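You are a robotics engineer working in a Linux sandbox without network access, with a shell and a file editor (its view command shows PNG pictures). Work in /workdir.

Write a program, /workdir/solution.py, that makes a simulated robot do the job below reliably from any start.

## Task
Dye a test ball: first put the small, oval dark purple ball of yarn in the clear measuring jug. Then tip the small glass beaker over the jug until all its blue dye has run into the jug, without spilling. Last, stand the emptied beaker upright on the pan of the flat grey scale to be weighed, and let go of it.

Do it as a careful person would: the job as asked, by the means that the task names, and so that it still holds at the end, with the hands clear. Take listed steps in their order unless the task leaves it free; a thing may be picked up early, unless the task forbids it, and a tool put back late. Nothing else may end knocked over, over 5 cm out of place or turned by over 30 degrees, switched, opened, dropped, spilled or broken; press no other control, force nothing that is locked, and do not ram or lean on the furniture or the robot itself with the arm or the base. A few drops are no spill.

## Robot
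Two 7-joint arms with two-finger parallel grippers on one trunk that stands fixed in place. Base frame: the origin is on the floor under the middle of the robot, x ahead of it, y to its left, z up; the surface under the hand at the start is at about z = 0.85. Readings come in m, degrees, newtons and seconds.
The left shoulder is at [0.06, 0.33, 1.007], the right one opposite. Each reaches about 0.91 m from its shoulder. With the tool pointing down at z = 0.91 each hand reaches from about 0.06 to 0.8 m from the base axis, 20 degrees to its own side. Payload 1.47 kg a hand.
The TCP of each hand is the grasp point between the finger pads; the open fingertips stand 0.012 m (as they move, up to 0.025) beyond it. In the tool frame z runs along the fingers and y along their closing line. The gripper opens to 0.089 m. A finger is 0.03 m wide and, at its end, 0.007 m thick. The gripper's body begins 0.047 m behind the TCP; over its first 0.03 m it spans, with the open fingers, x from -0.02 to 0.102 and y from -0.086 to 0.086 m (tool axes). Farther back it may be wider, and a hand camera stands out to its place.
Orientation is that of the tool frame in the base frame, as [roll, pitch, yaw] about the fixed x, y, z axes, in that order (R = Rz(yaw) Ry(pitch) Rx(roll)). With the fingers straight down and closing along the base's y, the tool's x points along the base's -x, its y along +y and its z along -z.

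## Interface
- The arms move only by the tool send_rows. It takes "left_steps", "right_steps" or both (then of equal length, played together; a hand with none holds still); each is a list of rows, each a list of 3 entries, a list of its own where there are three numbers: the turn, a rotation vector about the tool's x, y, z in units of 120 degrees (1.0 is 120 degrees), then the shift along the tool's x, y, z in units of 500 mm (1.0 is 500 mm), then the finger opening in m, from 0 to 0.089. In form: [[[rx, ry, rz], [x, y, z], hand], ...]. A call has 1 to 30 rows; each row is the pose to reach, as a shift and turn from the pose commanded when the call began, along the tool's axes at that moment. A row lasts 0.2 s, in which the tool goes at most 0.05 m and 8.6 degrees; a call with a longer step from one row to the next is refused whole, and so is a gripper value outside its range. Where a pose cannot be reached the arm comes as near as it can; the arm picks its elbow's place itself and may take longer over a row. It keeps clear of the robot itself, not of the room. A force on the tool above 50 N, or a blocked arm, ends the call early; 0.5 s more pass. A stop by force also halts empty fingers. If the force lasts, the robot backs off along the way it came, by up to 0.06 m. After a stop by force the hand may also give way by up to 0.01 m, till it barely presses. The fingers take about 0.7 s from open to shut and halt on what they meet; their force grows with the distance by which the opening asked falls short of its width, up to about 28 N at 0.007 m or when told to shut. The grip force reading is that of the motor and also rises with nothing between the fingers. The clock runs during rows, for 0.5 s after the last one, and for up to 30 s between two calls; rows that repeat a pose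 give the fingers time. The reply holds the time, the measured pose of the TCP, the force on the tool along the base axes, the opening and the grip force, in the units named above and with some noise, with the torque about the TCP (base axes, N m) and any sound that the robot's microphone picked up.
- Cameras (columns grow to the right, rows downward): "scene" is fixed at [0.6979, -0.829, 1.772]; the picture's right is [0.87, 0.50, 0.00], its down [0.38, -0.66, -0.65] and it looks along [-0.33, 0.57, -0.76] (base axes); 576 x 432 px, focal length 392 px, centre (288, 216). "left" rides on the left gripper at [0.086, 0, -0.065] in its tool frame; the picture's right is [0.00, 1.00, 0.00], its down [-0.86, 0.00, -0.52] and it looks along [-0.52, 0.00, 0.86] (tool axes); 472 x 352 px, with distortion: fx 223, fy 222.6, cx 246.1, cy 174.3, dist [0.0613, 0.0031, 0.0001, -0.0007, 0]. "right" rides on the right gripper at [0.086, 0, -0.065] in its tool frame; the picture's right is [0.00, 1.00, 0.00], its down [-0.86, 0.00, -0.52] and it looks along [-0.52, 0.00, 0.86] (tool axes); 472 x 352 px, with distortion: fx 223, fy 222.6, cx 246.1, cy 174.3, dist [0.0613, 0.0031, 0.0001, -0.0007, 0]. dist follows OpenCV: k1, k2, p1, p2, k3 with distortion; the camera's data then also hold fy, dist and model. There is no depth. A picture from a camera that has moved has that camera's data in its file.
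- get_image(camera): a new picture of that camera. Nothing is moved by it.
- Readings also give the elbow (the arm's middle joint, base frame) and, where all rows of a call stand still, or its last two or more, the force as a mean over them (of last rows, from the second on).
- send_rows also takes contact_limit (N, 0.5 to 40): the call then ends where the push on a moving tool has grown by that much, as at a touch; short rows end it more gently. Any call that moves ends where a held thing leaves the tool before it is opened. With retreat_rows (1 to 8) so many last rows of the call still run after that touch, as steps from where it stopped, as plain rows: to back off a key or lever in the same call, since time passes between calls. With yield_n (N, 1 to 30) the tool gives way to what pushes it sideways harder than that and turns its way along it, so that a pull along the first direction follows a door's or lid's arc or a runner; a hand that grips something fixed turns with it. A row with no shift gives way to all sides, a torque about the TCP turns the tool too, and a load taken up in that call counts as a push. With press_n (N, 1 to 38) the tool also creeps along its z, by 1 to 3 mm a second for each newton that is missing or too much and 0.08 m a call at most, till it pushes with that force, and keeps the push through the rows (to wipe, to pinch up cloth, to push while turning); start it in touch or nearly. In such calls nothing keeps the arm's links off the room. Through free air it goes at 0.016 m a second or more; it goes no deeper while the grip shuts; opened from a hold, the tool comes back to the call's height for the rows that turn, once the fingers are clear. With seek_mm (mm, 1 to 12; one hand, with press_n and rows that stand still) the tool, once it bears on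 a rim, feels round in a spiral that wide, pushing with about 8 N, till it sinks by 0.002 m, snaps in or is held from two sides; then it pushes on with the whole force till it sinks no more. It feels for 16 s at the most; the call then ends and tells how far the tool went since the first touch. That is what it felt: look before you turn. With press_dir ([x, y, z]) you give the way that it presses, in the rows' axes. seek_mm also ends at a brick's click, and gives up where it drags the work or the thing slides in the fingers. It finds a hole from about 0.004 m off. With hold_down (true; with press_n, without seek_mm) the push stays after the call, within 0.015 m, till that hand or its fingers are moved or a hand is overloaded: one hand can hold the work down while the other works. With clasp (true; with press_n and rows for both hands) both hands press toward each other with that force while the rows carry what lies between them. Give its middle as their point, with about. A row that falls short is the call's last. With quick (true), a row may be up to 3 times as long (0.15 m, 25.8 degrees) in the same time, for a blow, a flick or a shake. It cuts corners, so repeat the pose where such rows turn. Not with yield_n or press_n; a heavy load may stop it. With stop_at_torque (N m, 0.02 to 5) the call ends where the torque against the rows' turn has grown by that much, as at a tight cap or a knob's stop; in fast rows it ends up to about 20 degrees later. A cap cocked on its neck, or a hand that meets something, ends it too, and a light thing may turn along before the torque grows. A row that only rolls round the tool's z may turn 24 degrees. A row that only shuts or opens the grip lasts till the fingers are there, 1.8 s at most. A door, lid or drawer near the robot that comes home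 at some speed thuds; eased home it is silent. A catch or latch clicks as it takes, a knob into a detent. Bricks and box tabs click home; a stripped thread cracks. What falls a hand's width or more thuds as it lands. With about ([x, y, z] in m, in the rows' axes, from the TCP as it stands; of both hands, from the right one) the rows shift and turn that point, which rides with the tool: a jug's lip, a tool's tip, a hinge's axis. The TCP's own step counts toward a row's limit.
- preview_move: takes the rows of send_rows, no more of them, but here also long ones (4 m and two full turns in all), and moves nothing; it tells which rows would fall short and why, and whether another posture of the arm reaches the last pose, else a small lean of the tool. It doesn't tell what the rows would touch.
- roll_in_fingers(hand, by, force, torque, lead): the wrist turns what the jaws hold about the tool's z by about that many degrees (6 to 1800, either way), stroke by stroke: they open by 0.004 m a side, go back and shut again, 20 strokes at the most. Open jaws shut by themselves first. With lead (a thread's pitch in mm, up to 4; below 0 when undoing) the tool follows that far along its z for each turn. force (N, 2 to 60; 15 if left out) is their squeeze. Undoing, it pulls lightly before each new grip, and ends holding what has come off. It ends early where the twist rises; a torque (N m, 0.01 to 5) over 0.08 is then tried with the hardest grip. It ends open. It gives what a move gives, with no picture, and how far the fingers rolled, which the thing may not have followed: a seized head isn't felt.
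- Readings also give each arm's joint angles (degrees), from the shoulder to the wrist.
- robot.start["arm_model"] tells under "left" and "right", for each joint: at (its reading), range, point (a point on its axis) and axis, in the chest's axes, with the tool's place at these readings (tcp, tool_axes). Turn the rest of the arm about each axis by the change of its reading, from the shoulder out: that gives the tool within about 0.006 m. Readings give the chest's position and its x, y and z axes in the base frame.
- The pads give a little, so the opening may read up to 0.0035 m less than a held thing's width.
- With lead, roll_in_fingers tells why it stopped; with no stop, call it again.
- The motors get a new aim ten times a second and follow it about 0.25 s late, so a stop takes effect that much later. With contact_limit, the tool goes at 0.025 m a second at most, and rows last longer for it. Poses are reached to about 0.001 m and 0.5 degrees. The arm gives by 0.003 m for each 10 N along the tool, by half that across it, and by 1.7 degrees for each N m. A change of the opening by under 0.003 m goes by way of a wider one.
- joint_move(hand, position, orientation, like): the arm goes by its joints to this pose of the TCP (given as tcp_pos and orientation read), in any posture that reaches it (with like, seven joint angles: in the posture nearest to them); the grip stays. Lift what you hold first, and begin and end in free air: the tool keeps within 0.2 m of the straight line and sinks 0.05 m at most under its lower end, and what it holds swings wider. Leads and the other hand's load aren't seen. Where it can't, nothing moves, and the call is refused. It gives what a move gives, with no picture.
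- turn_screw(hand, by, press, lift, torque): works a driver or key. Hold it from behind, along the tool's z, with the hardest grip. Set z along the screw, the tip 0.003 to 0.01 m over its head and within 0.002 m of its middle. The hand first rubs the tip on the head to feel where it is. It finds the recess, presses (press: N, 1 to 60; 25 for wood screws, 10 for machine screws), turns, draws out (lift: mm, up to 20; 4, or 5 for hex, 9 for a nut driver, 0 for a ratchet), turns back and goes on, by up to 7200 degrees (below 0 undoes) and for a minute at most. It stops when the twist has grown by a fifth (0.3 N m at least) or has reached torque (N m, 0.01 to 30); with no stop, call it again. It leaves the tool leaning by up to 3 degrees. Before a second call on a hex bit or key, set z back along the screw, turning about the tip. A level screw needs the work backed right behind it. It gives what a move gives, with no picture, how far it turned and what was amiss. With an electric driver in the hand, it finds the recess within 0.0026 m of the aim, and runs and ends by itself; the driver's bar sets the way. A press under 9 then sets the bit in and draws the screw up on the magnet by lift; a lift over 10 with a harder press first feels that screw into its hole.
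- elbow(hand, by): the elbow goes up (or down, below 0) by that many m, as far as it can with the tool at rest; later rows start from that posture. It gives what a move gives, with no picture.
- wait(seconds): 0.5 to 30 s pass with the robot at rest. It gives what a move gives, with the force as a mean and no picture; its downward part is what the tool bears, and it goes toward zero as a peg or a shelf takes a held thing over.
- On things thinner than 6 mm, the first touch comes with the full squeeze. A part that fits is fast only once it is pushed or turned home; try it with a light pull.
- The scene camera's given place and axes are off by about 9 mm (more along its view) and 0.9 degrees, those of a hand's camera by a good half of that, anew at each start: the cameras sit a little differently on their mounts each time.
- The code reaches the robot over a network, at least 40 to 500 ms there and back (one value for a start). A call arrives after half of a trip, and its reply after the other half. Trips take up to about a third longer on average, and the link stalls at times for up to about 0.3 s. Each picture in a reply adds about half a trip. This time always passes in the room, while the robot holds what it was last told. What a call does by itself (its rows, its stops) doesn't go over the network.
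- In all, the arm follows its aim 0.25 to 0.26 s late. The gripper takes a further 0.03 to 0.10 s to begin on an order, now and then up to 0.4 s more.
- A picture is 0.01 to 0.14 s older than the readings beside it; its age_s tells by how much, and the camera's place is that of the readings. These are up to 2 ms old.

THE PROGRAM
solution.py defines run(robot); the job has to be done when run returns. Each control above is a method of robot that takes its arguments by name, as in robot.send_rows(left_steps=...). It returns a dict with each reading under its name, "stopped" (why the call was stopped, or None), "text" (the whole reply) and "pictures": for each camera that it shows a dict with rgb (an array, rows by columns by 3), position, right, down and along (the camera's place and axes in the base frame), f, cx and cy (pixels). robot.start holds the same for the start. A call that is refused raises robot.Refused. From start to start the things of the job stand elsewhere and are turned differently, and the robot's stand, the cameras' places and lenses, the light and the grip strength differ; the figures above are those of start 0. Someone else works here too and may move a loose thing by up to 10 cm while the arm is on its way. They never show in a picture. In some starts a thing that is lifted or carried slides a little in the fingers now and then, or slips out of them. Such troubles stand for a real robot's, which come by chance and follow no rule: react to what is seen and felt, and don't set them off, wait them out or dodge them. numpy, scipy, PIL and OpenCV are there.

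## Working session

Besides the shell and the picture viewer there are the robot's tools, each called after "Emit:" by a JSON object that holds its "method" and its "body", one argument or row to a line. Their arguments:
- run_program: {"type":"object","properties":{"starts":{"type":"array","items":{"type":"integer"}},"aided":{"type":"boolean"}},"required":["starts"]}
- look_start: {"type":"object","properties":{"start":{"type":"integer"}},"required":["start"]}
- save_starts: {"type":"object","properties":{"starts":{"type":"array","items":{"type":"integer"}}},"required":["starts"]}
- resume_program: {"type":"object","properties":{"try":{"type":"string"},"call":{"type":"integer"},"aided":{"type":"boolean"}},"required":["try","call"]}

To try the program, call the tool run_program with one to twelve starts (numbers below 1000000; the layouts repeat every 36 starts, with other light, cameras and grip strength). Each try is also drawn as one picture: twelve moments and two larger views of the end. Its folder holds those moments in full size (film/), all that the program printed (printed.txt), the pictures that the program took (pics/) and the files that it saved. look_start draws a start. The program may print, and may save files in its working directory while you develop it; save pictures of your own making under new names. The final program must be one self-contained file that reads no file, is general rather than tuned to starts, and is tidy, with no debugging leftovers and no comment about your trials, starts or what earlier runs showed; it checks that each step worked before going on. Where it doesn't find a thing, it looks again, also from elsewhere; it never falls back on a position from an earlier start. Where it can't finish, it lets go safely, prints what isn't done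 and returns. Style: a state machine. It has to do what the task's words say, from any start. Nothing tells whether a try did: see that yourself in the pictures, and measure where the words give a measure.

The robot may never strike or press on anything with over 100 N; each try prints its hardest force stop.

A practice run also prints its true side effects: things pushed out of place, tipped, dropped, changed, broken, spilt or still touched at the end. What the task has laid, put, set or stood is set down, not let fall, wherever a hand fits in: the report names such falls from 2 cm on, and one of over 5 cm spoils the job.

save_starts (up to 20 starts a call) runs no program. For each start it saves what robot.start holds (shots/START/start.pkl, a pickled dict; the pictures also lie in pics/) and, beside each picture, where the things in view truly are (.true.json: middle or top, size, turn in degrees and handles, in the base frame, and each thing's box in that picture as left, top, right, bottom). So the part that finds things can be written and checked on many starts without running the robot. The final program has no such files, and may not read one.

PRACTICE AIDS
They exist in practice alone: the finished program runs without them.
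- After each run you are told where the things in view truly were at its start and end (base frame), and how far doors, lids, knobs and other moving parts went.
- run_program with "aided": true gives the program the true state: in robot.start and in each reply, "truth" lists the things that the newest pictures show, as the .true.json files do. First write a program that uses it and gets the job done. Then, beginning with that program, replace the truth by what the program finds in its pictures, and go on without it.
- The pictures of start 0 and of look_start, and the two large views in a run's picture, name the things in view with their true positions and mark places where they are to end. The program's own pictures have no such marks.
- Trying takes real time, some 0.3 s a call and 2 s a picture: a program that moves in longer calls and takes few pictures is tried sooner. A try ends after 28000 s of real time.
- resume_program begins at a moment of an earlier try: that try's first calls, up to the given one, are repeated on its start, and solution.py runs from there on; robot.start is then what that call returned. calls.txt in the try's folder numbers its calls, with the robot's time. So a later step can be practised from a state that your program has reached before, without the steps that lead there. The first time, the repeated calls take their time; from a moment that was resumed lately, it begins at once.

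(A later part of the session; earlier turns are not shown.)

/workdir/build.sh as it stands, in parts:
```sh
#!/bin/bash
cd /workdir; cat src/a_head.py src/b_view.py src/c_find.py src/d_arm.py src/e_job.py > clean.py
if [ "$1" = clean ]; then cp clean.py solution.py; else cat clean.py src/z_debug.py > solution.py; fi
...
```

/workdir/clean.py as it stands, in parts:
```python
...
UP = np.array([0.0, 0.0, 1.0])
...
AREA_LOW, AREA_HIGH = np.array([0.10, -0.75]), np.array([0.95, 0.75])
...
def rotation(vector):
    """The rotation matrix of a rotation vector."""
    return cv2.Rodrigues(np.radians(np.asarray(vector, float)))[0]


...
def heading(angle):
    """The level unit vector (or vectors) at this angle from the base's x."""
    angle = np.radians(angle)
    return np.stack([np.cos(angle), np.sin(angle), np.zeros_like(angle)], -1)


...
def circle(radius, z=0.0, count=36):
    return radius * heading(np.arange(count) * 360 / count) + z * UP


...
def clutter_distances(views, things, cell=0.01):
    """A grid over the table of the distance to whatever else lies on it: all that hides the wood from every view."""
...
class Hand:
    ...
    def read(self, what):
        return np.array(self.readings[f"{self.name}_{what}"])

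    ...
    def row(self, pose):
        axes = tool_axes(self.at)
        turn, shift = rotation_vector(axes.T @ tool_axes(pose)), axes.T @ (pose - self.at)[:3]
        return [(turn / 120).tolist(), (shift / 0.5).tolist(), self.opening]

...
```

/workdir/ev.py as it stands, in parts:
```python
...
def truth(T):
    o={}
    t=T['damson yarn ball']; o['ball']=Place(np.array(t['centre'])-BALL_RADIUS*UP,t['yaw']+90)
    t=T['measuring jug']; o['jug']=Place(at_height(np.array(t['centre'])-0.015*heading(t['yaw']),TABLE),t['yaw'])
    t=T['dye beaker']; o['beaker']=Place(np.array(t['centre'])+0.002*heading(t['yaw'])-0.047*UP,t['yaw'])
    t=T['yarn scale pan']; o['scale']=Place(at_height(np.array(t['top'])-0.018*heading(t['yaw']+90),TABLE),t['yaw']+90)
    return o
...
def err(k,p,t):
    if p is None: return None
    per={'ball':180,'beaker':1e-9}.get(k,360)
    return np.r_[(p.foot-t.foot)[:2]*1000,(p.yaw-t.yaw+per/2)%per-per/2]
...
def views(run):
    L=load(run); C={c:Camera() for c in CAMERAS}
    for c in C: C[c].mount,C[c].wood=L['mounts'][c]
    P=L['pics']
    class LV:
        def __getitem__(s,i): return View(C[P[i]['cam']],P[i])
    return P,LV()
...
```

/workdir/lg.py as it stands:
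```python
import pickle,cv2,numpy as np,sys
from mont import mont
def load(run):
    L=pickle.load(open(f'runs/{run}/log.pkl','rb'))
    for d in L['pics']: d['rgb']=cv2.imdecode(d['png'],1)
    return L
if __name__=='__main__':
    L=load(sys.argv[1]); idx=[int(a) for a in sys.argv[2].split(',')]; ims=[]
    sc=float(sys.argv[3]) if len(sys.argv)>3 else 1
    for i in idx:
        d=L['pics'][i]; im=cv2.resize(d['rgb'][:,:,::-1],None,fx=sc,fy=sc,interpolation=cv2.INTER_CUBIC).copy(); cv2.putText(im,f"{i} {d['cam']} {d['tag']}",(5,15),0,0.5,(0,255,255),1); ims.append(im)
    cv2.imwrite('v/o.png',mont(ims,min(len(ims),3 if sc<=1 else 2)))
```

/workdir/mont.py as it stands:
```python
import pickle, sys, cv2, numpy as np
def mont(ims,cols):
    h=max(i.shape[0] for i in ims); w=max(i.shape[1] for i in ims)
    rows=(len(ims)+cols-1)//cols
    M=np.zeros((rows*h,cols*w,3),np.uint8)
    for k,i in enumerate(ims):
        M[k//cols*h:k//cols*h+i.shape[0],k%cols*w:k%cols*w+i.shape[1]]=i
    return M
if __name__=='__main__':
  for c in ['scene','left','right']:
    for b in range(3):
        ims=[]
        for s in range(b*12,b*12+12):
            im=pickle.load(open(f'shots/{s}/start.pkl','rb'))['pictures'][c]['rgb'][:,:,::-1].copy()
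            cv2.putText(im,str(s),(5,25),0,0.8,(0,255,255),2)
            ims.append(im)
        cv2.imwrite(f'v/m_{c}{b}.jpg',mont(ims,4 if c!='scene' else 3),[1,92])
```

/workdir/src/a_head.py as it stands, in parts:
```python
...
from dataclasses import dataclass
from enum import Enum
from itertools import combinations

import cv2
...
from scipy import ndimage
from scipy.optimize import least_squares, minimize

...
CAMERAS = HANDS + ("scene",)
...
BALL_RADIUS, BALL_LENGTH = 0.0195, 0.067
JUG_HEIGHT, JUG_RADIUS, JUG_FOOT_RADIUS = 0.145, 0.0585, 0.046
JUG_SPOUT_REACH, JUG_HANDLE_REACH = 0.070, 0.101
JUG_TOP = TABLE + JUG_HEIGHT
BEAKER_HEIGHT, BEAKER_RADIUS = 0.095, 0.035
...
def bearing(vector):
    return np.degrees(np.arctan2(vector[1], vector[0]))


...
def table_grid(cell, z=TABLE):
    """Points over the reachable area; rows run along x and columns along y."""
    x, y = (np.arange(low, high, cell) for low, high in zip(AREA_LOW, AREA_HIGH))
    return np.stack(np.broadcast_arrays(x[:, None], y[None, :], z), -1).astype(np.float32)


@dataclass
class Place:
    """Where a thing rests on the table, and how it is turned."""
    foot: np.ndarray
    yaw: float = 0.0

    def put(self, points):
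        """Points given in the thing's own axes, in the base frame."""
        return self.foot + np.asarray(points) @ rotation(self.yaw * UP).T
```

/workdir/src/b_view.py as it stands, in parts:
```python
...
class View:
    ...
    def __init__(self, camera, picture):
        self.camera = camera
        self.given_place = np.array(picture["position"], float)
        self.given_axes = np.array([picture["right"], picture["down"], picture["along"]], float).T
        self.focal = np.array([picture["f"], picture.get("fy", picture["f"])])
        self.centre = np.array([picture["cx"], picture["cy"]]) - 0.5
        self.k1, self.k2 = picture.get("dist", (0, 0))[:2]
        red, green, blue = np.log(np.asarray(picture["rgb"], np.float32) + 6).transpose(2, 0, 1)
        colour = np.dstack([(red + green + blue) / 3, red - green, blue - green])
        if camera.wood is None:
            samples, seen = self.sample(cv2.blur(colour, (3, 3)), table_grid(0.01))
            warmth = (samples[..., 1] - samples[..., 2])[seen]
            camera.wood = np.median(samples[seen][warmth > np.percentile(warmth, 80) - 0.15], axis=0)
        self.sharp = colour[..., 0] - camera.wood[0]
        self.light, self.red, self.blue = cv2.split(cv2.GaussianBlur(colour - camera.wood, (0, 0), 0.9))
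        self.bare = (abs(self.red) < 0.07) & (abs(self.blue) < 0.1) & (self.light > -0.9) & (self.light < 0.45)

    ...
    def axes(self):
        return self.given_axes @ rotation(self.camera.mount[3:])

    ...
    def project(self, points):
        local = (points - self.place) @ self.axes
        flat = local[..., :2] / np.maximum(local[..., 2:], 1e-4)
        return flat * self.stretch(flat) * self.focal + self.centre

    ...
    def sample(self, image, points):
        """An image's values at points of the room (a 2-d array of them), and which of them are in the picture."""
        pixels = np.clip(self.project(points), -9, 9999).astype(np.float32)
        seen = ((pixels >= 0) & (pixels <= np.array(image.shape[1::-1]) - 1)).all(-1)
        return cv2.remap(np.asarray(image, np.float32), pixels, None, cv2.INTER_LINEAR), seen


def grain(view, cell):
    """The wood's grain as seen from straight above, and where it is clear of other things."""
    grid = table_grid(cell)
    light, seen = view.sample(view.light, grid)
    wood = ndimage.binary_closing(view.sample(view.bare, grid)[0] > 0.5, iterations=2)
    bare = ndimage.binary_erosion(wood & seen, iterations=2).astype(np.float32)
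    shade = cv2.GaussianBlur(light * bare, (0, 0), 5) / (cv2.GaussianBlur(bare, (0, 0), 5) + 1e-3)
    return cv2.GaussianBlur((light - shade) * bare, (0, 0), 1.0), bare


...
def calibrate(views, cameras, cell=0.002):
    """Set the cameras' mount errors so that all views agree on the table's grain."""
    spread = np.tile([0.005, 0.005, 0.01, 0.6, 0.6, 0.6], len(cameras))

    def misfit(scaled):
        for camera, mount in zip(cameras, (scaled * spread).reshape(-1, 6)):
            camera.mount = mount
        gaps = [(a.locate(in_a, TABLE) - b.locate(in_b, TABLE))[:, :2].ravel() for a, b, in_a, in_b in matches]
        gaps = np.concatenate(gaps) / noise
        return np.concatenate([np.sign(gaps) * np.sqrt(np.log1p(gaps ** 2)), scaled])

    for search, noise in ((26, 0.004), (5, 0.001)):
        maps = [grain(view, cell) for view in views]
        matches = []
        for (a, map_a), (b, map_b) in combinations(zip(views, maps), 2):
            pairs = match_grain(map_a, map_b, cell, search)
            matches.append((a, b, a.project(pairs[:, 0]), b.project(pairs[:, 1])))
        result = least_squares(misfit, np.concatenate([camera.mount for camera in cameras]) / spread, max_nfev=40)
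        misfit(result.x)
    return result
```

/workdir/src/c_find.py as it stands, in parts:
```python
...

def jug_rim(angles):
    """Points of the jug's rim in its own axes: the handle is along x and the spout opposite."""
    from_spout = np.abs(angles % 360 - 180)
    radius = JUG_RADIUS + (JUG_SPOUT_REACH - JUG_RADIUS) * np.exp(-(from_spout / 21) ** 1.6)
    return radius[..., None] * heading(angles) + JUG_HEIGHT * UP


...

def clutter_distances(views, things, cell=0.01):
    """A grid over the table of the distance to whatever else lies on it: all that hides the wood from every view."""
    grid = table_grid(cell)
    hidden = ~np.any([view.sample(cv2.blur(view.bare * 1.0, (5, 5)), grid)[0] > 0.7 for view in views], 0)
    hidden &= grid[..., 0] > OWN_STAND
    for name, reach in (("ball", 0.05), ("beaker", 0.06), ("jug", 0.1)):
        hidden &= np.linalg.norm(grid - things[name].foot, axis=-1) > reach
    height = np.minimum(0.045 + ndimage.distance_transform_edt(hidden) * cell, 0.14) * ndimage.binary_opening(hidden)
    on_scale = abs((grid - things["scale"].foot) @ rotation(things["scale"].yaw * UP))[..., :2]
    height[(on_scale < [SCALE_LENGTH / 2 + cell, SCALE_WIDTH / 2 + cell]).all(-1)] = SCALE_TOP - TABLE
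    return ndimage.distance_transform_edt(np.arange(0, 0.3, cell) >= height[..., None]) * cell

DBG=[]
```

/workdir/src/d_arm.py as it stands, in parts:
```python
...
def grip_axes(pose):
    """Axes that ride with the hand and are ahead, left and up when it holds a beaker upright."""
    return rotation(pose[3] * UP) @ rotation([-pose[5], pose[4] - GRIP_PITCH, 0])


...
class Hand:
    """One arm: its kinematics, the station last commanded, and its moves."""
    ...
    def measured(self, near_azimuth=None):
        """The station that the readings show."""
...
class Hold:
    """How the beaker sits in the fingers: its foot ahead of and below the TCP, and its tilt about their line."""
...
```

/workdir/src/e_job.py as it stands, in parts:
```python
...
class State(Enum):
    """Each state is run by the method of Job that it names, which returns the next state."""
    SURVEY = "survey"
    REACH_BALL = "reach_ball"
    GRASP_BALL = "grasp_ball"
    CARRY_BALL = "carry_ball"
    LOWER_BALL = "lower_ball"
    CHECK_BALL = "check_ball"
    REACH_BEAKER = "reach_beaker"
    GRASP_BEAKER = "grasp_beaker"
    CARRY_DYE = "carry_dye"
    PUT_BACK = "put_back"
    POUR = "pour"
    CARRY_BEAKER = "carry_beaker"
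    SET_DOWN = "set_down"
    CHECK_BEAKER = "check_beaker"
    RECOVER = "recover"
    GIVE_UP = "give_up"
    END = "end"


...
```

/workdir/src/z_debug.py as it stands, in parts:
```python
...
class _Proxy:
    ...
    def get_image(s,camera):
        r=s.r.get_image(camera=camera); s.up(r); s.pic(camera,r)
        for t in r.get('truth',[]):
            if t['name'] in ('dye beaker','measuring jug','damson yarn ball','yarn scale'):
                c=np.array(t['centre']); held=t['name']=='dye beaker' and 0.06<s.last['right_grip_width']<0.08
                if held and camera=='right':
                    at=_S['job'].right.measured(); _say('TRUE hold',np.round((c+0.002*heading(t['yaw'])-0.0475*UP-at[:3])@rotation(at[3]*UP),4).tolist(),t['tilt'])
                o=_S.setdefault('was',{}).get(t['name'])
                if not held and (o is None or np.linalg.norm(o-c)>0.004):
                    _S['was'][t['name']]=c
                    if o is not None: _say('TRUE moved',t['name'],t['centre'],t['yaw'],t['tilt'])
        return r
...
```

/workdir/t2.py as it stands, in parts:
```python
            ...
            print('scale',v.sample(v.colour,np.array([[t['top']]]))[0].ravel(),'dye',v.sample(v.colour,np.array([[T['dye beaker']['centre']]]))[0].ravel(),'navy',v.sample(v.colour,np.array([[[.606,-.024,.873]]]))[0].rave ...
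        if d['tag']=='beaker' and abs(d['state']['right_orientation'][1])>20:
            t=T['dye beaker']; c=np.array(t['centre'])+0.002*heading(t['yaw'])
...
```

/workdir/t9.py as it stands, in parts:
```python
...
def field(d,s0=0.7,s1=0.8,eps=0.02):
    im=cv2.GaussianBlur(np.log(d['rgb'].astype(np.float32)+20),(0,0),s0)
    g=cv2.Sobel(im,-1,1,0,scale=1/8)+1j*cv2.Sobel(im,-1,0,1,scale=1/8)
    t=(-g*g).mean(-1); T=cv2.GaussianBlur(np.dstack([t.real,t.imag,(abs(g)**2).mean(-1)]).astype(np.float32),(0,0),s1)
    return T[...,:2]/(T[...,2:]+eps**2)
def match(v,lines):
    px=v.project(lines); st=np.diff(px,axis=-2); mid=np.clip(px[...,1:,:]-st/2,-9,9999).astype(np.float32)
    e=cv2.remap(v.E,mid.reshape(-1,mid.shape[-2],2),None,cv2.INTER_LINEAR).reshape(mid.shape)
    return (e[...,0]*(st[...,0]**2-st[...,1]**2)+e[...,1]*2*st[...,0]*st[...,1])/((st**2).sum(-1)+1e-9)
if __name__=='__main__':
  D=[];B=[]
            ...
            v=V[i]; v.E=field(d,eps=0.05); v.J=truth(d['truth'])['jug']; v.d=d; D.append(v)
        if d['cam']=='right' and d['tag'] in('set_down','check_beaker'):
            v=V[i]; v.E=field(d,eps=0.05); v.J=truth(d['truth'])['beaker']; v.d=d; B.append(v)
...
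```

View /workdir/v/o.png

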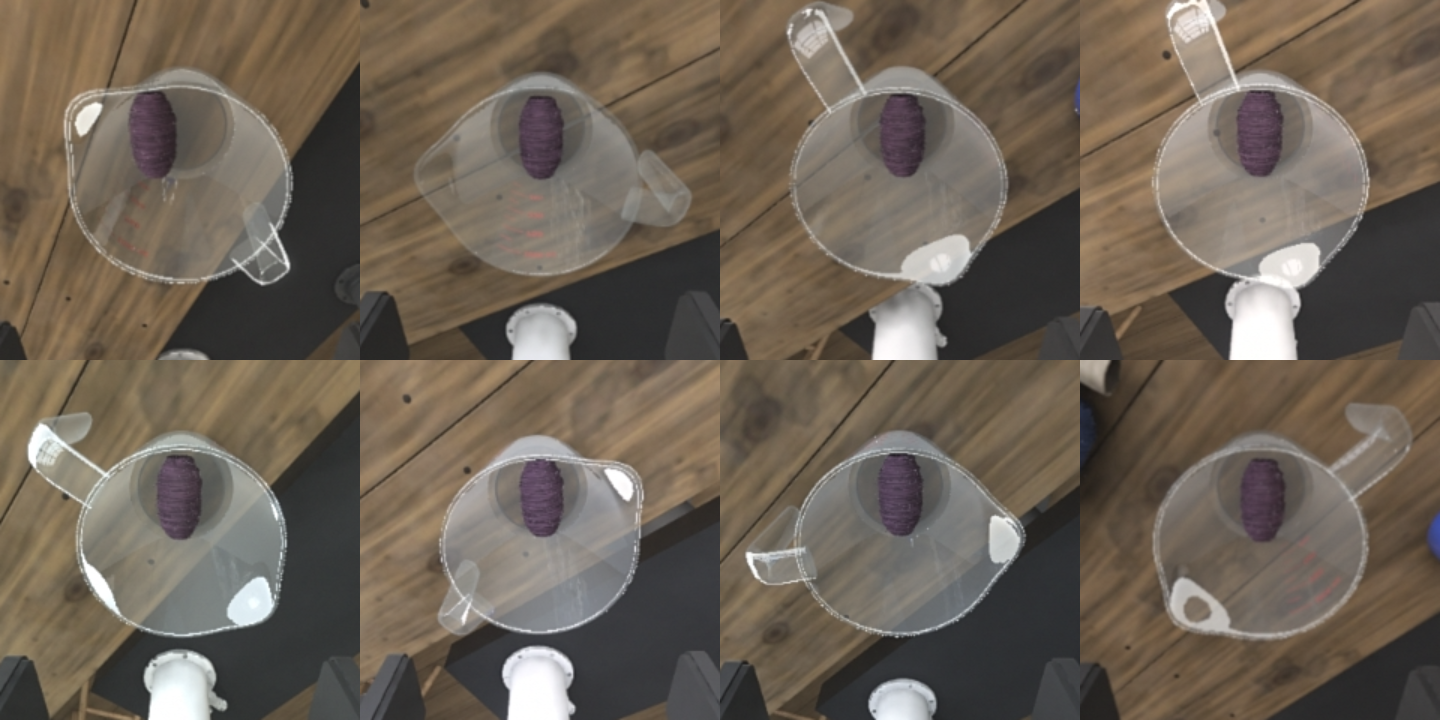

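```bash
cd /workdir; cat > t10.py <<'E'
exec(open('t9.py').read().split("if __name__")[0])
def lines(v,feet,r0=.049,r1=.0597,h=.1445):
    to=v.place-feet; d=np.hypot(to[:,0],to[:,1]); b=np.degrees(np.arctan2(to[:,1],to[:,0]))
    half=np.degrees(np.arccos(np.clip((r0+(r1-r0)*to[:,2]/h)/d,-1,1)))
    t=np.linspace(0,1,13)[:,None]; out=[]
    out.append(feet[:,None]+r1*heading(np.linspace(0,360,37))+h*UP)
    out.append(feet[:,None]+r0*heading(b[:,None]+np.linspace(-80,80,13)))
    for s in(-1,1): out.append(feet[:,None]+heading(b+s*half)[:,None]*(r0+(r1-r0)*t)+h*t*UP)
    return out
def sc(v,feet): return np.concatenate([match(v,l.astype(np.float32)) for l in lines(v,feet)],1).mean(1)
def job(a):
    r,par=a; P,V=views(r[5:]); seen=set(); out=[]
    for i,d in enumerate(P):
        key=(d['cam'],d['tag'])
        if key in seen or key not in KEYS: continue
        seen.add(key); v=V[i]; v.E=field(d,*par); J=truth(d['truth'] if i>2 else P[2]['truth'])['jug']
        g=np.mgrid[-.14:.14:.004,-.14:.14:.004,0:1].reshape(3,-1).T+.001*np.array([1,1,0]); feet=J.foot+g
        s=sc(v,feet); near=np.linalg.norm(g,axis=1)<0.016
        out.append((key,s[near].max(),s[~near].max(),np.linalg.norm(g[near][s[near].argmax()])*1000))
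    return out
KEYS=[('scene','start'),('left','survey'),('right','survey'),('right','reach_ball'),('left','reach_beaker'),('left','check_ball'),('left','pour'),('left','lower_ball')]
from multiprocessing import Pool
cv2.setNumThreads(0)
for par in ((.7,.8,.02),(.7,.8,.01),(.7,.8,.04),(1.,1.,.015),(.5,1.,.02),(1.,.6,.015)):
    with Pool(2) as p: R=sum(p.map(job,[(r,par) for r in sorted(glob.glob('runs/01[01]_*'))]),[])
    print(par)
    for k in KEYS:
        a=np.array([x[1:] for x in R if x[0]==k]); print('  %-22s'%' '.join(k),'true',np.percentile(a[:,0],[0,20,50]),'false',np.percentile(a[:,1],[50,100]),'margin',np.percentile(a[:,0]-a[:,1],[0,20,50]),'err',np.percentile(a[:,2],[50,100]))
E
time OMP_NUM_THREADS=1 python3 t10.py
```

```text
(0.7, 0.8, 0.02)
  scene start            true [0.62 0.75 0.77] false [0.45 0.58] margin [0.18 0.22 0.3 ] err [3.7  7.07]
  left survey            true [0.32 0.41 0.71] false [0.38 0.46] margin [-0.1   0.08  0.35] err [1.41 8.6 ]
  right survey           true [0.47 0.67 0.77] false [0.39 0.45] margin [0.07 0.28 0.35] err [1.41 4.24]
  right reach_ball       true [0.62 0.68 0.73] false [0.45 0.69] margin [0.12 0.23 0.27] err [3.16 5.83]
  left reach_beaker      true [0.68 0.69 0.73] false [0.48 0.62] margin [0.11 0.21 0.26] err [1.41 7.07]
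  left check_ball        true [0.64 0.73 0.75] false [0.31 0.38] margin [0.34 0.39 0.43] err [1.41 1.41]
  left pour              true [0.68 0.71 0.74] false [0.49 0.58] margin [0.15 0.19 0.26] err [1.41 4.24]
  left lower_ball        true [0.54 0.58 0.62] false [0.26 0.36] margin [0.29 0.32 0.35] err [1.41 1.41]
(0.7, 0.8, 0.01)
  scene start            true [0.64 0.77 0.79] false [0.49 0.61] margin [0.17 0.2  0.29] err [4.24 7.07]
  left survey            true [0.3  0.43 0.75] false [0.42 0.52] margin [-0.14  0.06  0.34] err [3.16 8.6 ]
  right survey           true [0.47 0.69 0.79] false [0.44 0.51] margin [0.06 0.25 0.32] err [1.41 5.1 ]
  right reach_ball       true [0.66 0.73 0.76] false [0.49 0.73] margin [0.1  0.23 0.26] err [3.16 7.07]
  left reach_beaker      true [0.71 0.73 0.75] false [0.5  0.66] margin [0.1  0.21 0.25] err [1.41 7.07]
  left check_ball        true [0.68 0.76 0.79] false [0.37 0.45] margin [0.3  0.38 0.41] err [1.41 1.41]
  left pour              true [0.7  0.74 0.77] false [0.51 0.61] margin [0.14 0.18 0.26] err [1.41 7.07]
  left lower_ball        true [0.57 0.62 0.65] false [0.3  0.38] margin [0.28 0.3  0.34] err [1.41 1.41]
(0.7, 0.8, 0.04)
  scene start            true [0.58 0.69 0.72] false [0.38 0.53] margin [0.2  0.23 0.31] err [3.16 7.07]
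  left survey            true [0.31 0.37 0.63] false [0.31 0.38] margin [-0.04  0.08  0.33] err [1.41 8.6 ]
  right survey           true [0.42 0.59 0.7 ] false [0.33 0.37] margin [0.08 0.27 0.37] err [1.41 3.16]
  right reach_ball       true [0.55 0.58 0.67] false [0.39 0.6 ] margin [0.15 0.23 0.25] err [1.41 5.83]
  left reach_beaker      true [0.58 0.61 0.65] false [0.42 0.52] margin [0.12 0.18 0.25] err [1.41 7.07]
  left check_ball        true [0.52 0.61 0.65] false [0.25 0.32] margin [0.27 0.33 0.4 ] err [1.41 1.41]
  left pour              true [0.58 0.63 0.68] false [0.44 0.52] margin [0.14 0.18 0.23] err [1.41 3.16]
  left lower_ball        true [0.44 0.5  0.53] false [0.21 0.35] margin [0.25 0.28 0.32] err [1.41 1.41]
(1.0, 1.0, 0.015)
  scene start            true [0.62 0.76 0.79] false [0.51 0.62] margin [0.13 0.18 0.26] err [3.7  5.83]
  left survey            true [0.28 0.39 0.76] false [0.41 0.49] margin [-0.17  0.05  0.35] err [3.16 8.6 ]
  right survey           true [0.46 0.69 0.78] false [0.42 0.49] margin [0.06 0.26 0.33] err [1.41 4.24]
  right reach_ball       true [0.62 0.69 0.74] false [0.51 0.74] margin [0.08 0.19 0.22] err [3.16 7.07]
  left reach_beaker      true [0.68 0.69 0.73] false [0.52 0.65] margin [0.1  0.18 0.21] err [1.41 7.07]
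  left check_ball        true [0.69 0.74 0.78] false [0.34 0.42] margin [0.36 0.39 0.43] err [1.41 1.41]
  left pour              true [0.69 0.71 0.74] false [0.54 0.61] margin [0.12 0.15 0.21] err [1.41 7.07]
  left lower_ball        true [0.57 0.6  0.64] false [0.29 0.36] margin [0.3  0.32 0.33] err [1.41 1.41]
(0.5, 1.0, 0.02)
  scene start            true [0.62 0.74 0.75] false [0.47 0.61] margin [0.15 0.18 0.27] err [4.24 7.07]
  left survey            true [0.28 0.39 0.71] false [0.39 0.46] margin [-0.12  0.06  0.33] err [3.16 8.6 ]
  right survey           true [0.46 0.67 0.76] false [0.4  0.46] margin [0.06 0.27 0.34] err [1.41 4.24]
  right reach_ball       true [0.63 0.68 0.73] false [0.48 0.71] margin [0.1  0.21 0.25] err [3.16 5.83]
  left reach_beaker      true [0.67 0.69 0.73] false [0.5  0.63] margin [0.12 0.2  0.23] err [1.41 7.07]
  left check_ball        true [0.65 0.74 0.76] false [0.32 0.39] margin [0.35 0.39 0.43] err [1.41 1.41]
  left pour              true [0.69 0.71 0.74] false [0.51 0.58] margin [0.15 0.17 0.24] err [1.41 7.07]
  left lower_ball        true [0.55 0.6  0.62] false [0.26 0.36] margin [0.31 0.32 0.34] err [1.41 1.41]
(1.0, 0.6, 0.015)
  scene start            true [0.63 0.76 0.79] false [0.45 0.57] margin [0.21 0.23 0.32] err [4.24 7.07]
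  left survey            true [0.34 0.42 0.74] false [0.39 0.48] margin [-0.12  0.08  0.36] err [3.16 8.6 ]
  right survey           true [0.47 0.68 0.77] false [0.41 0.48] margin [0.07 0.27 0.34] err [1.41 4.24]
  right reach_ball       true [0.63 0.7  0.74] false [0.46 0.69] margin [0.11 0.24 0.28] err [3.16 7.07]
  left reach_beaker      true [0.7  0.71 0.74] false [0.5  0.64] margin [0.09 0.21 0.27] err [1.41 4.24]
  left check_ball        true [0.66 0.74 0.77] false [0.33 0.41] margin [0.34 0.38 0.42] err [1.41 1.41]
  left pour              true [0.69 0.72 0.76] false [0.51 0.61] margin [0.14 0.18 0.26] err [1.41 7.07]
  left lower_ball        true [0.55 0.58 0.63] false [0.27 0.36] margin [0.29 0.31 0.33] err [1.41 1.41]
real	0m30.515s
user	0m56.208s
sys	0m3.369s
```

```bash
cd /workdir; python3 - <<'E'
s=open('src/a_head.py').read()
s=s.replace("JUG_HEIGHT, JUG_RADIUS, JUG_FOOT_RADIUS = 0.145, 0.0585, 0.046\nJUG_SPOUT_REACH, JUG_HANDLE_REACH = 0.070, 0.101","JUG_HEIGHT, JUG_RADIUS, JUG_FOOT_RADIUS = 0.145, 0.0595, 0.049\nJUG_SPOUT_REACH, JUG_HANDLE_REACH = 0.071, 0.101")
s=s.replace("from enum import Enum\n","from enum import Enum\nfrom functools import cached_property\n").replace("least_squares, minimize","least_squares")
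s=s.replace('''@dataclass
class Place:''','''def lattice(*axes):
    """Every combination of the given values, one to a row."""
    return np.stack(np.meshgrid(*axes, indexing="ij"), -1).reshape(-1, len(axes))


def climb(score, start, steps):
    """The values near `start` that score best, and their score; `score` rates many rows of values at once."""
    for shrink in (1, 1, 2, 4):
        rows = start + lattice(*[np.array([0, -step, step]) / shrink for step in steps])
        scores = score(rows)
        start = rows[scores.argmax()]
    return start, scores.max()


@dataclass
class Place:''')
open('src/a_head.py','w').write(s)

s=open('src/b_view.py').read()
s=s.replace('''        red, green, blue = np.log(np.asarray(picture["rgb"], np.float32) + 6).transpose(2, 0, 1)
''','''        self.rgb = np.asarray(picture["rgb"], np.float32)
        red, green, blue = np.log(self.rgb + 6).transpose(2, 0, 1)
''').replace("        self.sharp = colour[..., 0] - camera.wood[0]\n","")
s=s.replace('''

def grain(''','''
    @cached_property
    def edges(self):
        """The edge at each pixel, as the cosine and sine of twice its angle, shortened where it is faint."""
        image = cv2.GaussianBlur(np.log(self.rgb + 20), (0, 0), 1.0)
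        along = (cv2.Sobel(image, -1, 0, 1) - 1j * cv2.Sobel(image, -1, 1, 0)) / 8
        doubled, power = (along ** 2).mean(-1), (abs(along) ** 2).mean(-1)
        smooth = cv2.GaussianBlur(np.dstack([doubled.real, doubled.imag, power]), (0, 0), 0.6)
        return smooth[..., :2] / (smooth[..., 2:] + 0.02 ** 2)

    def shows(self, lines):
        """For each row of the lines (arrays of rows of points), how well edges run along it, from -1 to 1."""
        agreement = []
        for line in lines:
            pixels = self.project(line)
            steps = np.diff(pixels, axis=1)
            middles = np.clip(pixels[:, 1:] - steps / 2, -9, 9999).astype(np.float32)
            edges = cv2.remap(self.edges, middles, None, cv2.INTER_LINEAR)
            doubled = 2 * np.arctan2(steps[..., 1], steps[..., 0])
            agreement.append(edges[..., 0] * np.cos(doubled) + edges[..., 1] * np.sin(doubled))
        return np.hstack(agreement).mean(1)


def grain(''').replace("    return result\n","")
open('src/b_view.py','w').write(s)

s=open('src/c_find.py').read()
a=s.index("def jug_rim("); b=s.index("def clutter_distances")
s=s[:a]+'''@dataclass
class Vessel:
    """A clear vessel, which shows only by its edges."""
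    foot_radius: float
    rim_radius: float
    height: float

    def edges(self, eyes):
        """Its rim, the near side of its foot and its two flanks, as seen from each of these points; in its own axes."""
        front = bearing(eyes.T)[:, None]
        flare = self.rim_radius - self.foot_radius
        level_radius = self.foot_radius + flare * eyes[:, 2] / self.height
        flank = np.degrees(np.arccos(np.clip(level_radius / (np.hypot(*eyes.T[:2]) + 1e-6), -1, 1)))[:, None]
        rise = np.linspace(0, 1, 13)[:, None]
        rim = self.rim_radius * heading(np.linspace(0, 360, 37))[None] + self.height * UP
        foot = self.foot_radius * heading(front + np.linspace(-80, 80, 13))
        return [rim, foot] + [heading(front + side * flank) * (self.foot_radius + flare * rise) + self.height * rise * UP
                              for side in (-1, 1)]

    def clarity(self, views, feet):
        """How clearly the views show it standing at each of these points: above 1 leaves no doubt."""
        shown = [view.shows([feet[:, None] + edge for edge in self.edges(view.place - feet)]) for view in views]
        return np.linalg.norm(np.maximum(np.array(shown) - 0.2, 0), axis=0) / 0.35

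    def find(self, views, feet):
        """Where it stands, at or near one of these points, or None."""
        if not len(feet):
            return None
        clarity = np.concatenate([self.clarity(views, part) for part in np.array_split(feet, len(feet) // 2000 + 1)])
        foot, best = max((climb(lambda rows: self.clarity(views, rows), start, (0.002, 0.002, 0))
                          for start in feet[np.argsort(-clarity)[:3]]), key=lambda found: found[1])
        DBG.append((foot, best))
        return foot if best > 1 else None


JUG = Vessel(JUG_FOOT_RADIUS, JUG_RADIUS, JUG_HEIGHT)
BEAKER = Vessel(BEAKER_RADIUS - 0.001, BEAKER_RADIUS, BEAKER_HEIGHT)


def places_round(point, reach, cell=0.003):
    steps = np.arange(-reach, reach, cell)
    return point + lattice(steps, steps, [0.0])


def jug_yaw(views, foot):
    """The direction of the jug's handle, by the edges of that and of the spout opposite."""
    from_spout = np.linspace(-30, 30, 13)
    radius = JUG_RADIUS + (JUG_SPOUT_REACH - JUG_RADIUS) * np.exp(-(from_spout / 19) ** 2)
    spout = radius[:, None] * heading(180 + from_spout) + JUG_HEIGHT * UP
    bow = np.array([(0.061, 0, 0.135), (0.072, 0, 0.135), (0.083, 0, 0.134), (0.094, 0, 0.127),
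                    (0.099, 0, 0.112), (0.099, 0, 0.09), (0.098, 0, 0.07), (0.098, 0, 0.05)])
    lines = [spout] + [ndimage.zoom(bow, (2, 1), order=1) + [0, side, 0] for side in (-0.0105, 0.0105)]
    yaws = np.arange(0, 360, 2.0)
    turned = [np.array([Place(foot, yaw).put(line) for yaw in yaws]) for line in lines]
    return yaws[sum(np.maximum(view.shows(turned), 0) ** 2 for view in views).argmax()]


def find_jug(views):
    """The jug by its edges, among the places where something veils the wood from every view."""
    grid = table_grid(0.004)
    bare = [np.mean([view.sample(view.bare, grid + z * UP)[0] for z in (0.02, 0.05, 0.08, 0.11)], 0) for view in views]
    foot = JUG.find(views, grid[np.max(bare, 0) < 0.6])
    return None if foot is None else Place(foot, jug_yaw(views, foot))


def find_empty_beaker(views, feet):
    foot = BEAKER.find(views, feet)
    return None if foot is None else Place(foot)


'''+s[b:]
open('src/c_find.py','w').write(s)
E
cat > t11.py <<'E'
exec(open('ev.py').read())
def groups(P):
    G=[[0]]
    for i in range(1,len(P)):
        g=G[-1]
        if P[i]['t']==P[g[0]]['t'] and P[i]['tag']==P[g[0]]['tag'] and CAMERAS.index(P[i]['cam'])>CAMERAS.index(P[g[-1]]['cam']): g.append(i)
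        else: G.append([i])
    return G
def job(r):
    P,V=views(r[5:]); out=[]; seen=set()
    for g in groups(P):
        key=P[g[0]]['tag']+' '+''.join(P[i]['cam'][0] for i in g)
        if len(g)<2 or (key,P[g[0]]['t']) in seen: continue
        seen.add((key,P[g[0]]['t']))
        T=truth(P[g[-1]]['truth'])['jug']; DBG.clear(); t=time.process_time(); vs=[V[i] for i in g]; p=find_jug(vs); t=time.process_time()-t
        e=err('jug',p,T); out.append((key,r[5:],g,e,DBG[-1][1],t,climb(lambda f:JUG.clarity(vs,f),T.foot,(.002,.002,0))[1]))
    return out
if __name__=='__main__':
  from multiprocessing import Pool
  cv2.setNumThreads(0)
  with Pool(2) as p: R=sum(p.map(job,sorted(glob.glob(sys.argv[1]))),[])
  for k in sorted({x[0] for x in R}):
    X=[x for x in R if x[0]==k]; ok=[x for x in X if x[3] is not None and np.hypot(*x[3][:2])<6]
    print('%-20s'%k,len(ok),'/',len(X),'max err',np.abs([x[3] for x in ok]).max(0),'clar',np.percentile([x[4] for x in ok],[0,50]),'t %.1f'%np.mean([x[5] for x in X]))
  for x in [x for x in R if x[3] is None or np.hypot(*x[3][:2])>=6 or abs(x[3][2])>12][:25]: print(*x[:4],'%.2f true %.2f'%(x[4],x[6]))
E
time OMP_NUM_THREADS=1 python3 t11.py 'runs/011_*'
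```

```text
carry_ball lrs       24 / 24 max err [ 2.12  3.51 16.  ] clar [1.53 2.45] t 0.9
carry_beaker ls      8 / 12 max err [2.31 3.56 1.  ] clar [2.09 2.19] t 0.8
carry_dye ls         25 / 25 max err [  1.87   5.06 165.  ] clar [1.39 2.11] t 0.6
check_beaker lrs     9 / 9 max err [  1.38   2.28 158.  ] clar [1.42 2.27] t 0.9
grasp_ball lrs       12 / 12 max err [  2.38   3.51 136.  ] clar [1.45 2.14] t 0.9
grasp_beaker ls      11 / 11 max err [  1.88   4.56 140.  ] clar [1.48 2.29] t 0.6
lower_ball lrs       12 / 12 max err [ 1.21  2.5  16.  ] clar [1.8  2.16] t 0.9
pour ls              10 / 10 max err [ 1.37  4.06 27.  ] clar [1.39 1.96] t 0.6
reach_ball lrs       12 / 12 max err [ 1.88  2.06 16.  ] clar [2.08 2.75] t 0.9
reach_ball ls        12 / 12 max err [ 2.31  2.56 16.  ] clar [1.56 2.23] t 0.6
reach_beaker lrs     15 / 15 max err [ 1.38  2.06 16.  ] clar [2.07 2.6 ] t 0.8
start lrs            12 / 12 max err [2.48 2.63 2.  ] clar [1.7 2.7] t 0.8
survey lrs           12 / 12 max err [2.38 2.56 3.  ] clar [2.25 2.79] t 0.9
reach_ball ls 011_start13 [6, 7] [ -1.02   2.01 -16.  ] 2.05 true 2.05
reach_ball lrs 011_start13 [8, 9, 10] [ -1.02   2.01 -16.  ] 2.71 true 2.71
grasp_ball lrs 011_start13 [12, 13, 14] [ -1.52   3.51 -16.  ] 2.12 true 2.12
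carry_ball lrs 011_start13 [17, 18, 19] [ -1.52   3.51 -16.  ] 2.16 true 2.16
lower_ball lrs 011_start13 [23, 24, 25] [ -0.52   0.51 -16.  ] 2.21 true 2.21
reach_beaker lrs 011_start13 [27, 28, 29] [ -1.02   1.51 -16.  ] 2.48 true 2.48
check_beaker lrs 011_start13 [52, 53, 54] [ -0.52  -0.49 158.  ] 1.42 true 1.42
grasp_ball lrs 011_start17 [12, 13, 14] [  -0.5   -3.  -136. ] 2.40 true 2.40
carry_dye ls 011_start23 [42, 43] [-0.38 -1.33 14.  ] 2.03 true 2.03
pour ls 011_start23 [46, 47] [ 0.12 -1.33 14.  ] 1.93 true 1.93
grasp_beaker ls 011_start27 [35, 36] [-1.31 -4.56 13.  ] 1.48 true 1.48
carry_dye ls 011_start27 [39, 40] [ -1.31  -5.06 -25.  ] 1.39 true 1.39
carry_dye ls 011_start27 [42, 43] [-1.31 -4.06 13.  ] 1.46 true 1.46
pour ls 011_start27 [46, 47] [ -1.31  -4.06 -27.  ] 1.39 true 1.39
carry_beaker ls 011_start27 [51, 52] None 0.83 true 0.83
carry_beaker ls 011_start27 [58, 59] None 0.80 true 0.80
carry_beaker ls 011_start27 [65, 66] None 0.85 true 0.85
carry_beaker ls 011_start27 [72, 73] None 0.80 true 0.78
grasp_beaker ls 011_start6 [35, 36] [  0.55   0.54 140.  ] 2.37 true 2.37
carry_dye ls 011_start6 [39, 40] [  1.05   0.54 140.  ] 2.38 true 2.38
carry_dye ls 011_start6 [42, 43] [  1.55   1.04 128.  ] 1.83 true 1.83
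carry_dye ls 011_start7 [42, 43] [  0.19  -0.44 165.  ] 2.11 true 2.10
real	1m17.326s
user	2m22.694s
sys	0m0.664s
```

```bash
cd /workdir; cat > t12.py <<'E'
exec(open('ev.py').read()); exec(open('src/d_arm.py').read())
def meas(d):
    st=d['state']; roll,pitch,yaw=st['right_orientation']
    h=Hand.__new__(Hand); h.name='right'; h.readings=st
    return h.measured(90)
def find_hold2(view,pose):
    axes=grip_axes(pose); eye=(view.place-pose[:3])@axes
    def clarity(rows):
        ahead,left,below,tilt=rows.T
        feet=np.column_stack([ahead,left,-below]); turns=axes@Rotation.from_euler('y',tilt[:,None],degrees=True).as_matrix()
        eyes=(view.place-pose[:3])@turns-feet
        return view.shows([pose[:3]+(feet[:,None]+e)@turns.transpose(0,2,1) for e in BEAKER.edges(eyes)])
    rows=lattice(np.arange(-.008,.022,.003),[-.002,0,.002],np.arange(.062,.1,.0015),np.arange(-21,22,3.))
    c=clarity(rows)
    return max((climb(clarity,s,(.0015,.001,.001,1.5)) for s in rows[np.argsort(-c)[:8]]),key=lambda f:f[1])
from scipy.spatial.transform import Rotation
def job(r):
    P,V=views(r[5:]); out=[]
    for i,d in enumerate(P):
        if d['cam']=='right' and 0.06<d['state']['right_grip_width']<0.08 and 'dye beaker' in d['fresh']:
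            pose=meas(d); t=time.process_time(); x,c=find_hold2(V[i],pose); t=time.process_time()-t
            T=d['truth']['dye beaker']; cen=np.array(T['centre'])+.002*heading(T['yaw'])
            e=(Hold(x[0],x[2],x[3]).put(.0475*UP,pose)-cen)@rotation(pose[3]*UP)
            out.append('H %s %s %s c%.2f tilt %d err %s %.1fs'%(r[9:],d['tag'],x*[1e3,1e3,1e3,1],c,T['tilt'],e[::2]*1000,t))
        if d['cam']!='left' and d['tag'] in('set_down','check_beaker','put_back'):
            T=truth(d['truth']); DBG.clear(); p=find_empty_beaker([V[i]],places_round(T['beaker'].foot+[.01,.01,0],.06)); c=DBG[-1][1]
            f=places_round(T['beaker'].foot,.1); f=f[np.linalg.norm(f-T['beaker'].foot,axis=1)>.02]; BEAKER.find([V[i]],f)
            c2=DBG[-1][1]; BEAKER.find([V[i]],table_grid(.005).reshape(-1,3))
            out.append('E %s %s %s %s %.2f false %.2f table %.2f %s'%(d['tag'],d['cam'],r[9:],err('beaker',p,T['beaker']),c,c2,DBG[-1][1],DBG[-1][0]))
    return out
from multiprocessing import Pool
cv2.setNumThreads(0)
with Pool(2) as p: R=sum(p.map(job,sorted(glob.glob('runs/011_*')+['runs/010_start4'])),[])
print('\n'.join(x for x in R if x[0]=='H')); print('\n'.join(sorted(x for x in R if x[0]=='E')))
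E
time OMP_NUM_THREADS=1 python3 t12.py | tr -s ' '
```

```text
H start4 carry_dye [ 7.75 -1.75 72. -0.75] c0.65 tilt 0 err [ 5.29 -1.2 ] 0.2s
H start4 carry_dye [ 4. -1.75 77.5 0. ] c0.61 tilt 4 err [5.09 0.34] 0.2s
H start4 carry_dye [ 3.62 -1.75 77.5 -0.38] c0.62 tilt 4 err [4.91 0.36] 0.2s
H start4 carry_dye [ 3.63 -2. 78.25 -0.75] c0.61 tilt 4 err [ 4.76 -0.17] 0.2s
H start4 pour [ 0.63 -2. 78.75 -7.88] c0.60 tilt 10 err [ 3.52 -1.13] 0.2s
H start4 carry_beaker [ -5.38 0.5 81.25 -11.25] c0.69 tilt 12 err [ 5.35 -0.26] 0.2s
H start12 carry_dye [ 5.5 1.25 72.25 -0.38] c0.54 tilt 0 err [ 3.35 -0.01] 0.2s
H start12 carry_dye [ 5.5 1.25 72.5 -0.38] c0.57 tilt 3 err [ 3.93 -0.72] 0.2s
H start12 pour [ 7.38 1.75 72.5 -3.75] c0.58 tilt 6 err [5.26 0.23] 0.2s
H start12 carry_beaker [ 7.38 3.75 71.25 -3. ] c0.57 tilt 6 err [4.07 1.07] 0.2s
H start13 carry_dye [ 4.38 -0.25 69.25 1.88] c0.53 tilt 0 err [-2.21 2.21] 0.2s
H start13 carry_dye [ 4. 0.25 69.5 1.5 ] c0.52 tilt 1 err [-2.21 1.84] 0.2s
H start13 pour [ 2.88 0. 70. -0.38] c0.51 tilt 2 err [-2.28 1.72] 0.2s
H start13 carry_beaker [ 6.62 -1.75 69.75 -1.12] c0.50 tilt 2 err [1.06 1.09] 0.2s
H start17 carry_dye [ 4.75 0. 70. 0. ] c0.57 tilt 0 err [0.6 0.8] 0.2s
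H start17 carry_dye [ 4. -0.25 70.5 -0.38] c0.59 tilt 0 err [0. 0.13] 0.2s
H start17 carry_dye [ 3.62 -0.25 70.5 -0.38] c0.58 tilt 0 err [-0.37 0.12] 0.2s
H start17 carry_dye [ 4.75 0. 69.5 0.38] c0.58 tilt 0 err [0.46 1.07] 0.2s
H start18 carry_dye [ 4. -1. 68. 1.12] c0.60 tilt 0 err [-0.69 2.73] 0.2s
H start18 carry_dye [ 2.13 0. 69. -0.38] c0.53 tilt 2 err [-1.25 1.72] 0.2s
H start18 pour [ 4.37 -0.5 70.25 -2.25] c0.52 tilt 3 err [-0.05 1.61] 0.2s
H start18 carry_beaker [-2. 1. 79.75 -7.12] c0.56 tilt 10 err [1.83 1.84] 0.2s
H start21 carry_dye [ 2.13 1. 70. -1.12] c0.60 tilt 0 err [-0.79 1.15] 0.2s
H start21 carry_dye [ 3.62 0. 70. -0.75] c0.60 tilt 1 err [1.06 1.14] 0.2s
H start21 pour [ 2.12 1. 70.5 -3. ] c0.57 tilt 1 err [0.11 0.71] 0.2s
H start21 carry_beaker [ 7. -2.25 70.5 -1.12] c0.58 tilt 1 err [3.55 0.73] 0.2s
H start23 carry_dye [ 5.5 0.25 68.5 1.88] c0.60 tilt 0 err [-0.97 1.73] 0.2s
H start23 carry_dye [ 5.88 0.75 70.75 0. ] c0.55 tilt 3 err [-0.04 0.26] 0.2s
H start23 pour [ 6.62 0.75 72.75 -5.25] c0.56 tilt 5 err [ 1.55 -0.95] 0.2s
H start23 carry_beaker [ 2.13 -1.25 74.5 -7.5 ] c0.63 tilt 7 err [-0.48 -0.08] 0.2s
H start27 carry_dye [ 2.88 0. 69. 0.75] c0.56 tilt 0 err [-2.77 2.26] 0.2s
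H start27 carry_dye [ 3.62 -0.25 68.5 1.5 ] c0.60 tilt 2 err [-2.13 2.85] 0.2s
H start27 pour [ 5.13 1. 75. -5.25] c0.54 tilt 6 err [0.92 1.04] 0.2s
H start5 carry_dye [ 5.5 -0.5 71.25 0.38] c0.61 tilt 0 err [3.55 1.21] 0.2s
H start5 carry_dye [ 5.12 -1.5 71.5 0. ] c0.58 tilt 4 err [3.63 0.08] 0.2s
H start5 pour [ 4. -1.5 72.75 -1.88] c0.60 tilt 4 err [2.45 0.39] 0.2s
H start5 carry_beaker [ 0.25 -1. 76.5 -4.5 ] c0.63 tilt 7 err [1.32 1.03] 0.2s
H start6 carry_dye [ 4.75 0. 75.25 -3. ] c0.65 tilt 2 err [-1.69 -0.45] 0.2s
H start6 carry_dye [ 6.62 1.25 74.5 -2.62] c0.72 tilt 1 err [0.11 0.34] 0.2s
H start6 pour [ 6.62 -0.25 75.25 -4.88] c0.70 tilt 4 err [-0.19 0.29] 0.2s
H start6 carry_beaker [ 8.5 -1.25 74.5 -4.88] c0.66 tilt 4 err [1.66 1.17] 0.2s
H start7 carry_dye [ 5.5 0. 69.5 1.88] c0.53 tilt 0 err [-1.42 1.13] 0.2s
H start7 carry_dye [ 6.25 0.25 71.75 -1.12] c0.55 tilt 2 err [ 0.75 -1.23] 0.2s
H start7 pour [ 5.88 -0.25 72. -1.88] c0.52 tilt 2 err [ 0.42 -1.06] 0.2s
H start7 carry_beaker [10. -0.25 71.25 -1.5 ] c0.56 tilt 2 err [4.62 0.2 ] 0.2s
H start9 carry_dye [ 5.5 -0.75 71. -1.5 ] c0.52 tilt 0 err [-1.12 0.85] 0.2s
H start9 carry_dye [ 6.25 0. 71. 0. ] c0.60 tilt 1 err [-1.12 0.17] 0.2s
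H start9 carry_dye [ 6.25 0. 71. 0. ] c0.60 tilt 1 err [-1.12 0.17] 0.2s
H start9 carry_dye [ 6.25 -0.75 71.25 -0.75] c0.64 tilt 4 err [-0.93 0.72] 0.2s
H start9 pour [ 5.87 -0.75 71.5 -0.38] c0.56 tilt 4 err [-1.5 0.47] 0.2s
H start9 carry_beaker [ 8.88 -1.5 71.25 -0.38] c0.56 tilt 4 err [1.28 1.06] 0.2s
E check_beaker right start12 [-0.5 1.5 0. ] 1.69 false 0.35 table 1.40 [ 0.71 -0.39 0.85]
E check_beaker right start13 [-2. -2. 0.] 1.79 false 0.32 table 1.54 [ 0.67 -0.39 0.85]
E check_beaker right start18 [ 1. 0.5 -0. ] 1.64 false 0.23 table 1.26 [ 0.71 -0.43 0.85]
E check_beaker right start21 [-0.5 -2. 0. ] 1.86 false 0.55 table 1.65 [ 0.62 -0.39 0.85]
E check_beaker right start23 [-1. -3. -0.] 1.68 false 0.27 table 1.46 [ 0.62 -0.34 0.85]
E check_beaker right start4 [0.5 0.5 0. ] 1.80 false 0.76 table 1.65 [ 0.68 -0.44 0.85]
E check_beaker right start5 [-2.5 2. -0. ] 1.81 false 0.37 table 1.56 [ 0.71 -0.4 0.85]
E check_beaker right start6 [ 0.5 -0.5 -0. ] 1.76 false 0.30 table 1.63 [ 0.62 -0.39 0.85]
E check_beaker right start7 [ 0.5 0.5 -0. ] 1.79 false 0.32 table 1.57 [ 0.62 -0.39 0.85]
E check_beaker right start9 [ 1. 0.5 -0. ] 1.79 false 0.36 table 1.44 [ 0.67 -0.39 0.85]
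E check_beaker scene start12 [0. 4. 0.] 1.38 false 0.83 table 1.34 [ 0.71 -0.38 0.85]
E check_beaker scene start13 [3. 1. 0.] 1.36 false 0.61 table 1.45 [ 0.66 -0.39 0.85]
E check_beaker scene start18 [-1. -3.5 -0. ] 1.55 false 0.53 table 1.52 [ 0.7 -0.42 0.85]
E check_beaker scene start21 [-1.5 -5.5 0. ] 1.53 false 0.74 table 1.51 [ 0.6 -0.42 0.85]
E check_beaker scene start23 [-1.5 -0.5 -0. ] 1.44 false 0.90 table 1.35 [ 0.61 -0.35 0.85]
E check_beaker scene start4 [-1.5 -9.5 0. ] 1.01 false 0.91 table 1.04 [0.11 0.45 0.85]
E check_beaker scene start5 [-1.5 2.5 -0. ] 1.41 false 0.61 table 1.40 [ 0.7 -0.41 0.85]
E check_beaker scene start6 None 0.61 false 0.61 table 0.92 [ 0.11 -0.29 0.85]
E check_beaker scene start7 [-0.5 -2. -0. ] 1.61 false 0.55 table 1.59 [ 0.61 -0.41 0.85]
E check_beaker scene start9 [-2.5 2. -0. ] 1.57 false 0.59 table 1.51 [ 0.65 -0.39 0.85]
E put_back right start17 [ 0.5 1. -0. ] 1.45 false 0.99 table 1.45 [ 0.5 -0.18 0.85]
E put_back right start27 None 0.82 false 0.82 table 1.26 [0.24 0.12 0.85]
E set_down right start12 [4. 4. 0.] 1.59 false 1.31 table 1.11 [ 0.88 -0.1 0.85]
E set_down right start13 [5. 1. 0.] 1.00 false 0.47 table 1.08 [ 0.87 -0.09 0.85]
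E set_down right start18 None 1.00 false 0.81 table 0.91 [ 0.31 -0.73 0.85]
E set_down right start21 [4.5 1.5 0. ] 1.38 false 0.98 table 0.64 [ 0.82 -0.12 0.85]
E set_down right start23 [ 3. 0. -0.] 1.24 false 0.77 table 0.86 [ 0.76 -0.28 0.85]
E set_down right start4 [2. 1. 0.] 1.11 false 0.87 table 0.68 [ 0.85 -0.16 0.85]
E set_down right start5 [ 0. -12. -0.] 1.08 false 0.70 table 0.92 [ 0.32 -0.71 0.85]
E set_down right start6 [ 4. 1.5 -0. ] 1.10 false 0.92 table 0.84 [ 0.92 -0.28 0.85]
E set_down right start7 [ 4.5 2.5 -0. ] 1.47 false 1.08 table 0.79 [ 0.81 -0.1 0.85]
E set_down right start9 [ 4.5 1.5 -0. ] 1.39 false 1.22 table 0.96 [ 0.87 -0.09 0.85]
real	0m14.193s
user	0m26.668s
sys	0m0.943s
```

```bash
cd /workdir; cat > t13.py <<'E'
exec(open('ev.py').read())
ims=[]
for r in sorted(glob.glob(sys.argv[1]))[:12]:
    P,V=views(r[5:]); T=truth(P[5]['truth'])
    D=clutter_distances([V[i] for i in range(6)],T); h=(D==0).sum(-1)
    im=cv2.resize(cv2.applyColorMap((h*17).astype(np.uint8),cv2.COLORMAP_VIRIDIS),None,fx=3,fy=3,interpolation=0)
    for k,rad in(('ball',2),('jug',6),('beaker',3.5)): cv2.circle(im,tuple(((T[k].foot[:2]-AREA_LOW)*300).astype(int)[::-1]),int(rad*3),(0,0,255))
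    cv2.putText(im,r[9:],(2,12),0,.5,(255,255,255)); ims.append(im)
cv2.imwrite('v/o.png',mont(ims,3))
E
python3 t13.py 'runs/011_*'; grep -v "find jug" runs/011_start34/log.txt | grep reach_beaker | head -6 | cut -c1-330
```

```text
  51.4 reach_beaker  choose to watch the jug [90.0, 0.34] strain 0.00 0.0s
  56.6 reach_beaker  left 21 [0.4793, 0.3096, 1.2548] [-5, 0, -4, 70, 19, 112, 88] F [-0.1, -0.5, 0.0] w 0.089 0.0
  56.6 reach_beaker  find beaker pic 29 ([0.3108, 0.0323, 0.85], 64, []) 0.0s
  56.6 reach_beaker  !! preview right hand would fall short: row 17, 18, 19, 20, 21, 22, 23, 24, 25, 26, 27, 28, 29, 30 (row 17: joint 3, 7 at its end (1 is at the shoulder); short by 0.006 m and 58.0 degrees; another posture of the arm reaches the last pose)
  56.6 reach_beaker  !! preview right hand would fall short: row 14, 15, 16, 17, 18, 19, 20, 21, 22, 23, 24, 25, 26, 27, 28, 29, 30 (row 14: the arm would meet the robot's body; short by 0.006 m and 69.0 degrees; another posture of the arm reaches the last pose)
  56.6 reach_beaker  !! preview right hand would fall short: row 18, 19, 20, 21, 22, 23, 24, 25, 26, 27, 28, 29, 30 (row 18: the arm would meet the robot's body; short by 0.008 m and 97.0 degrees; another posture of the arm reaches the last pose)
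```

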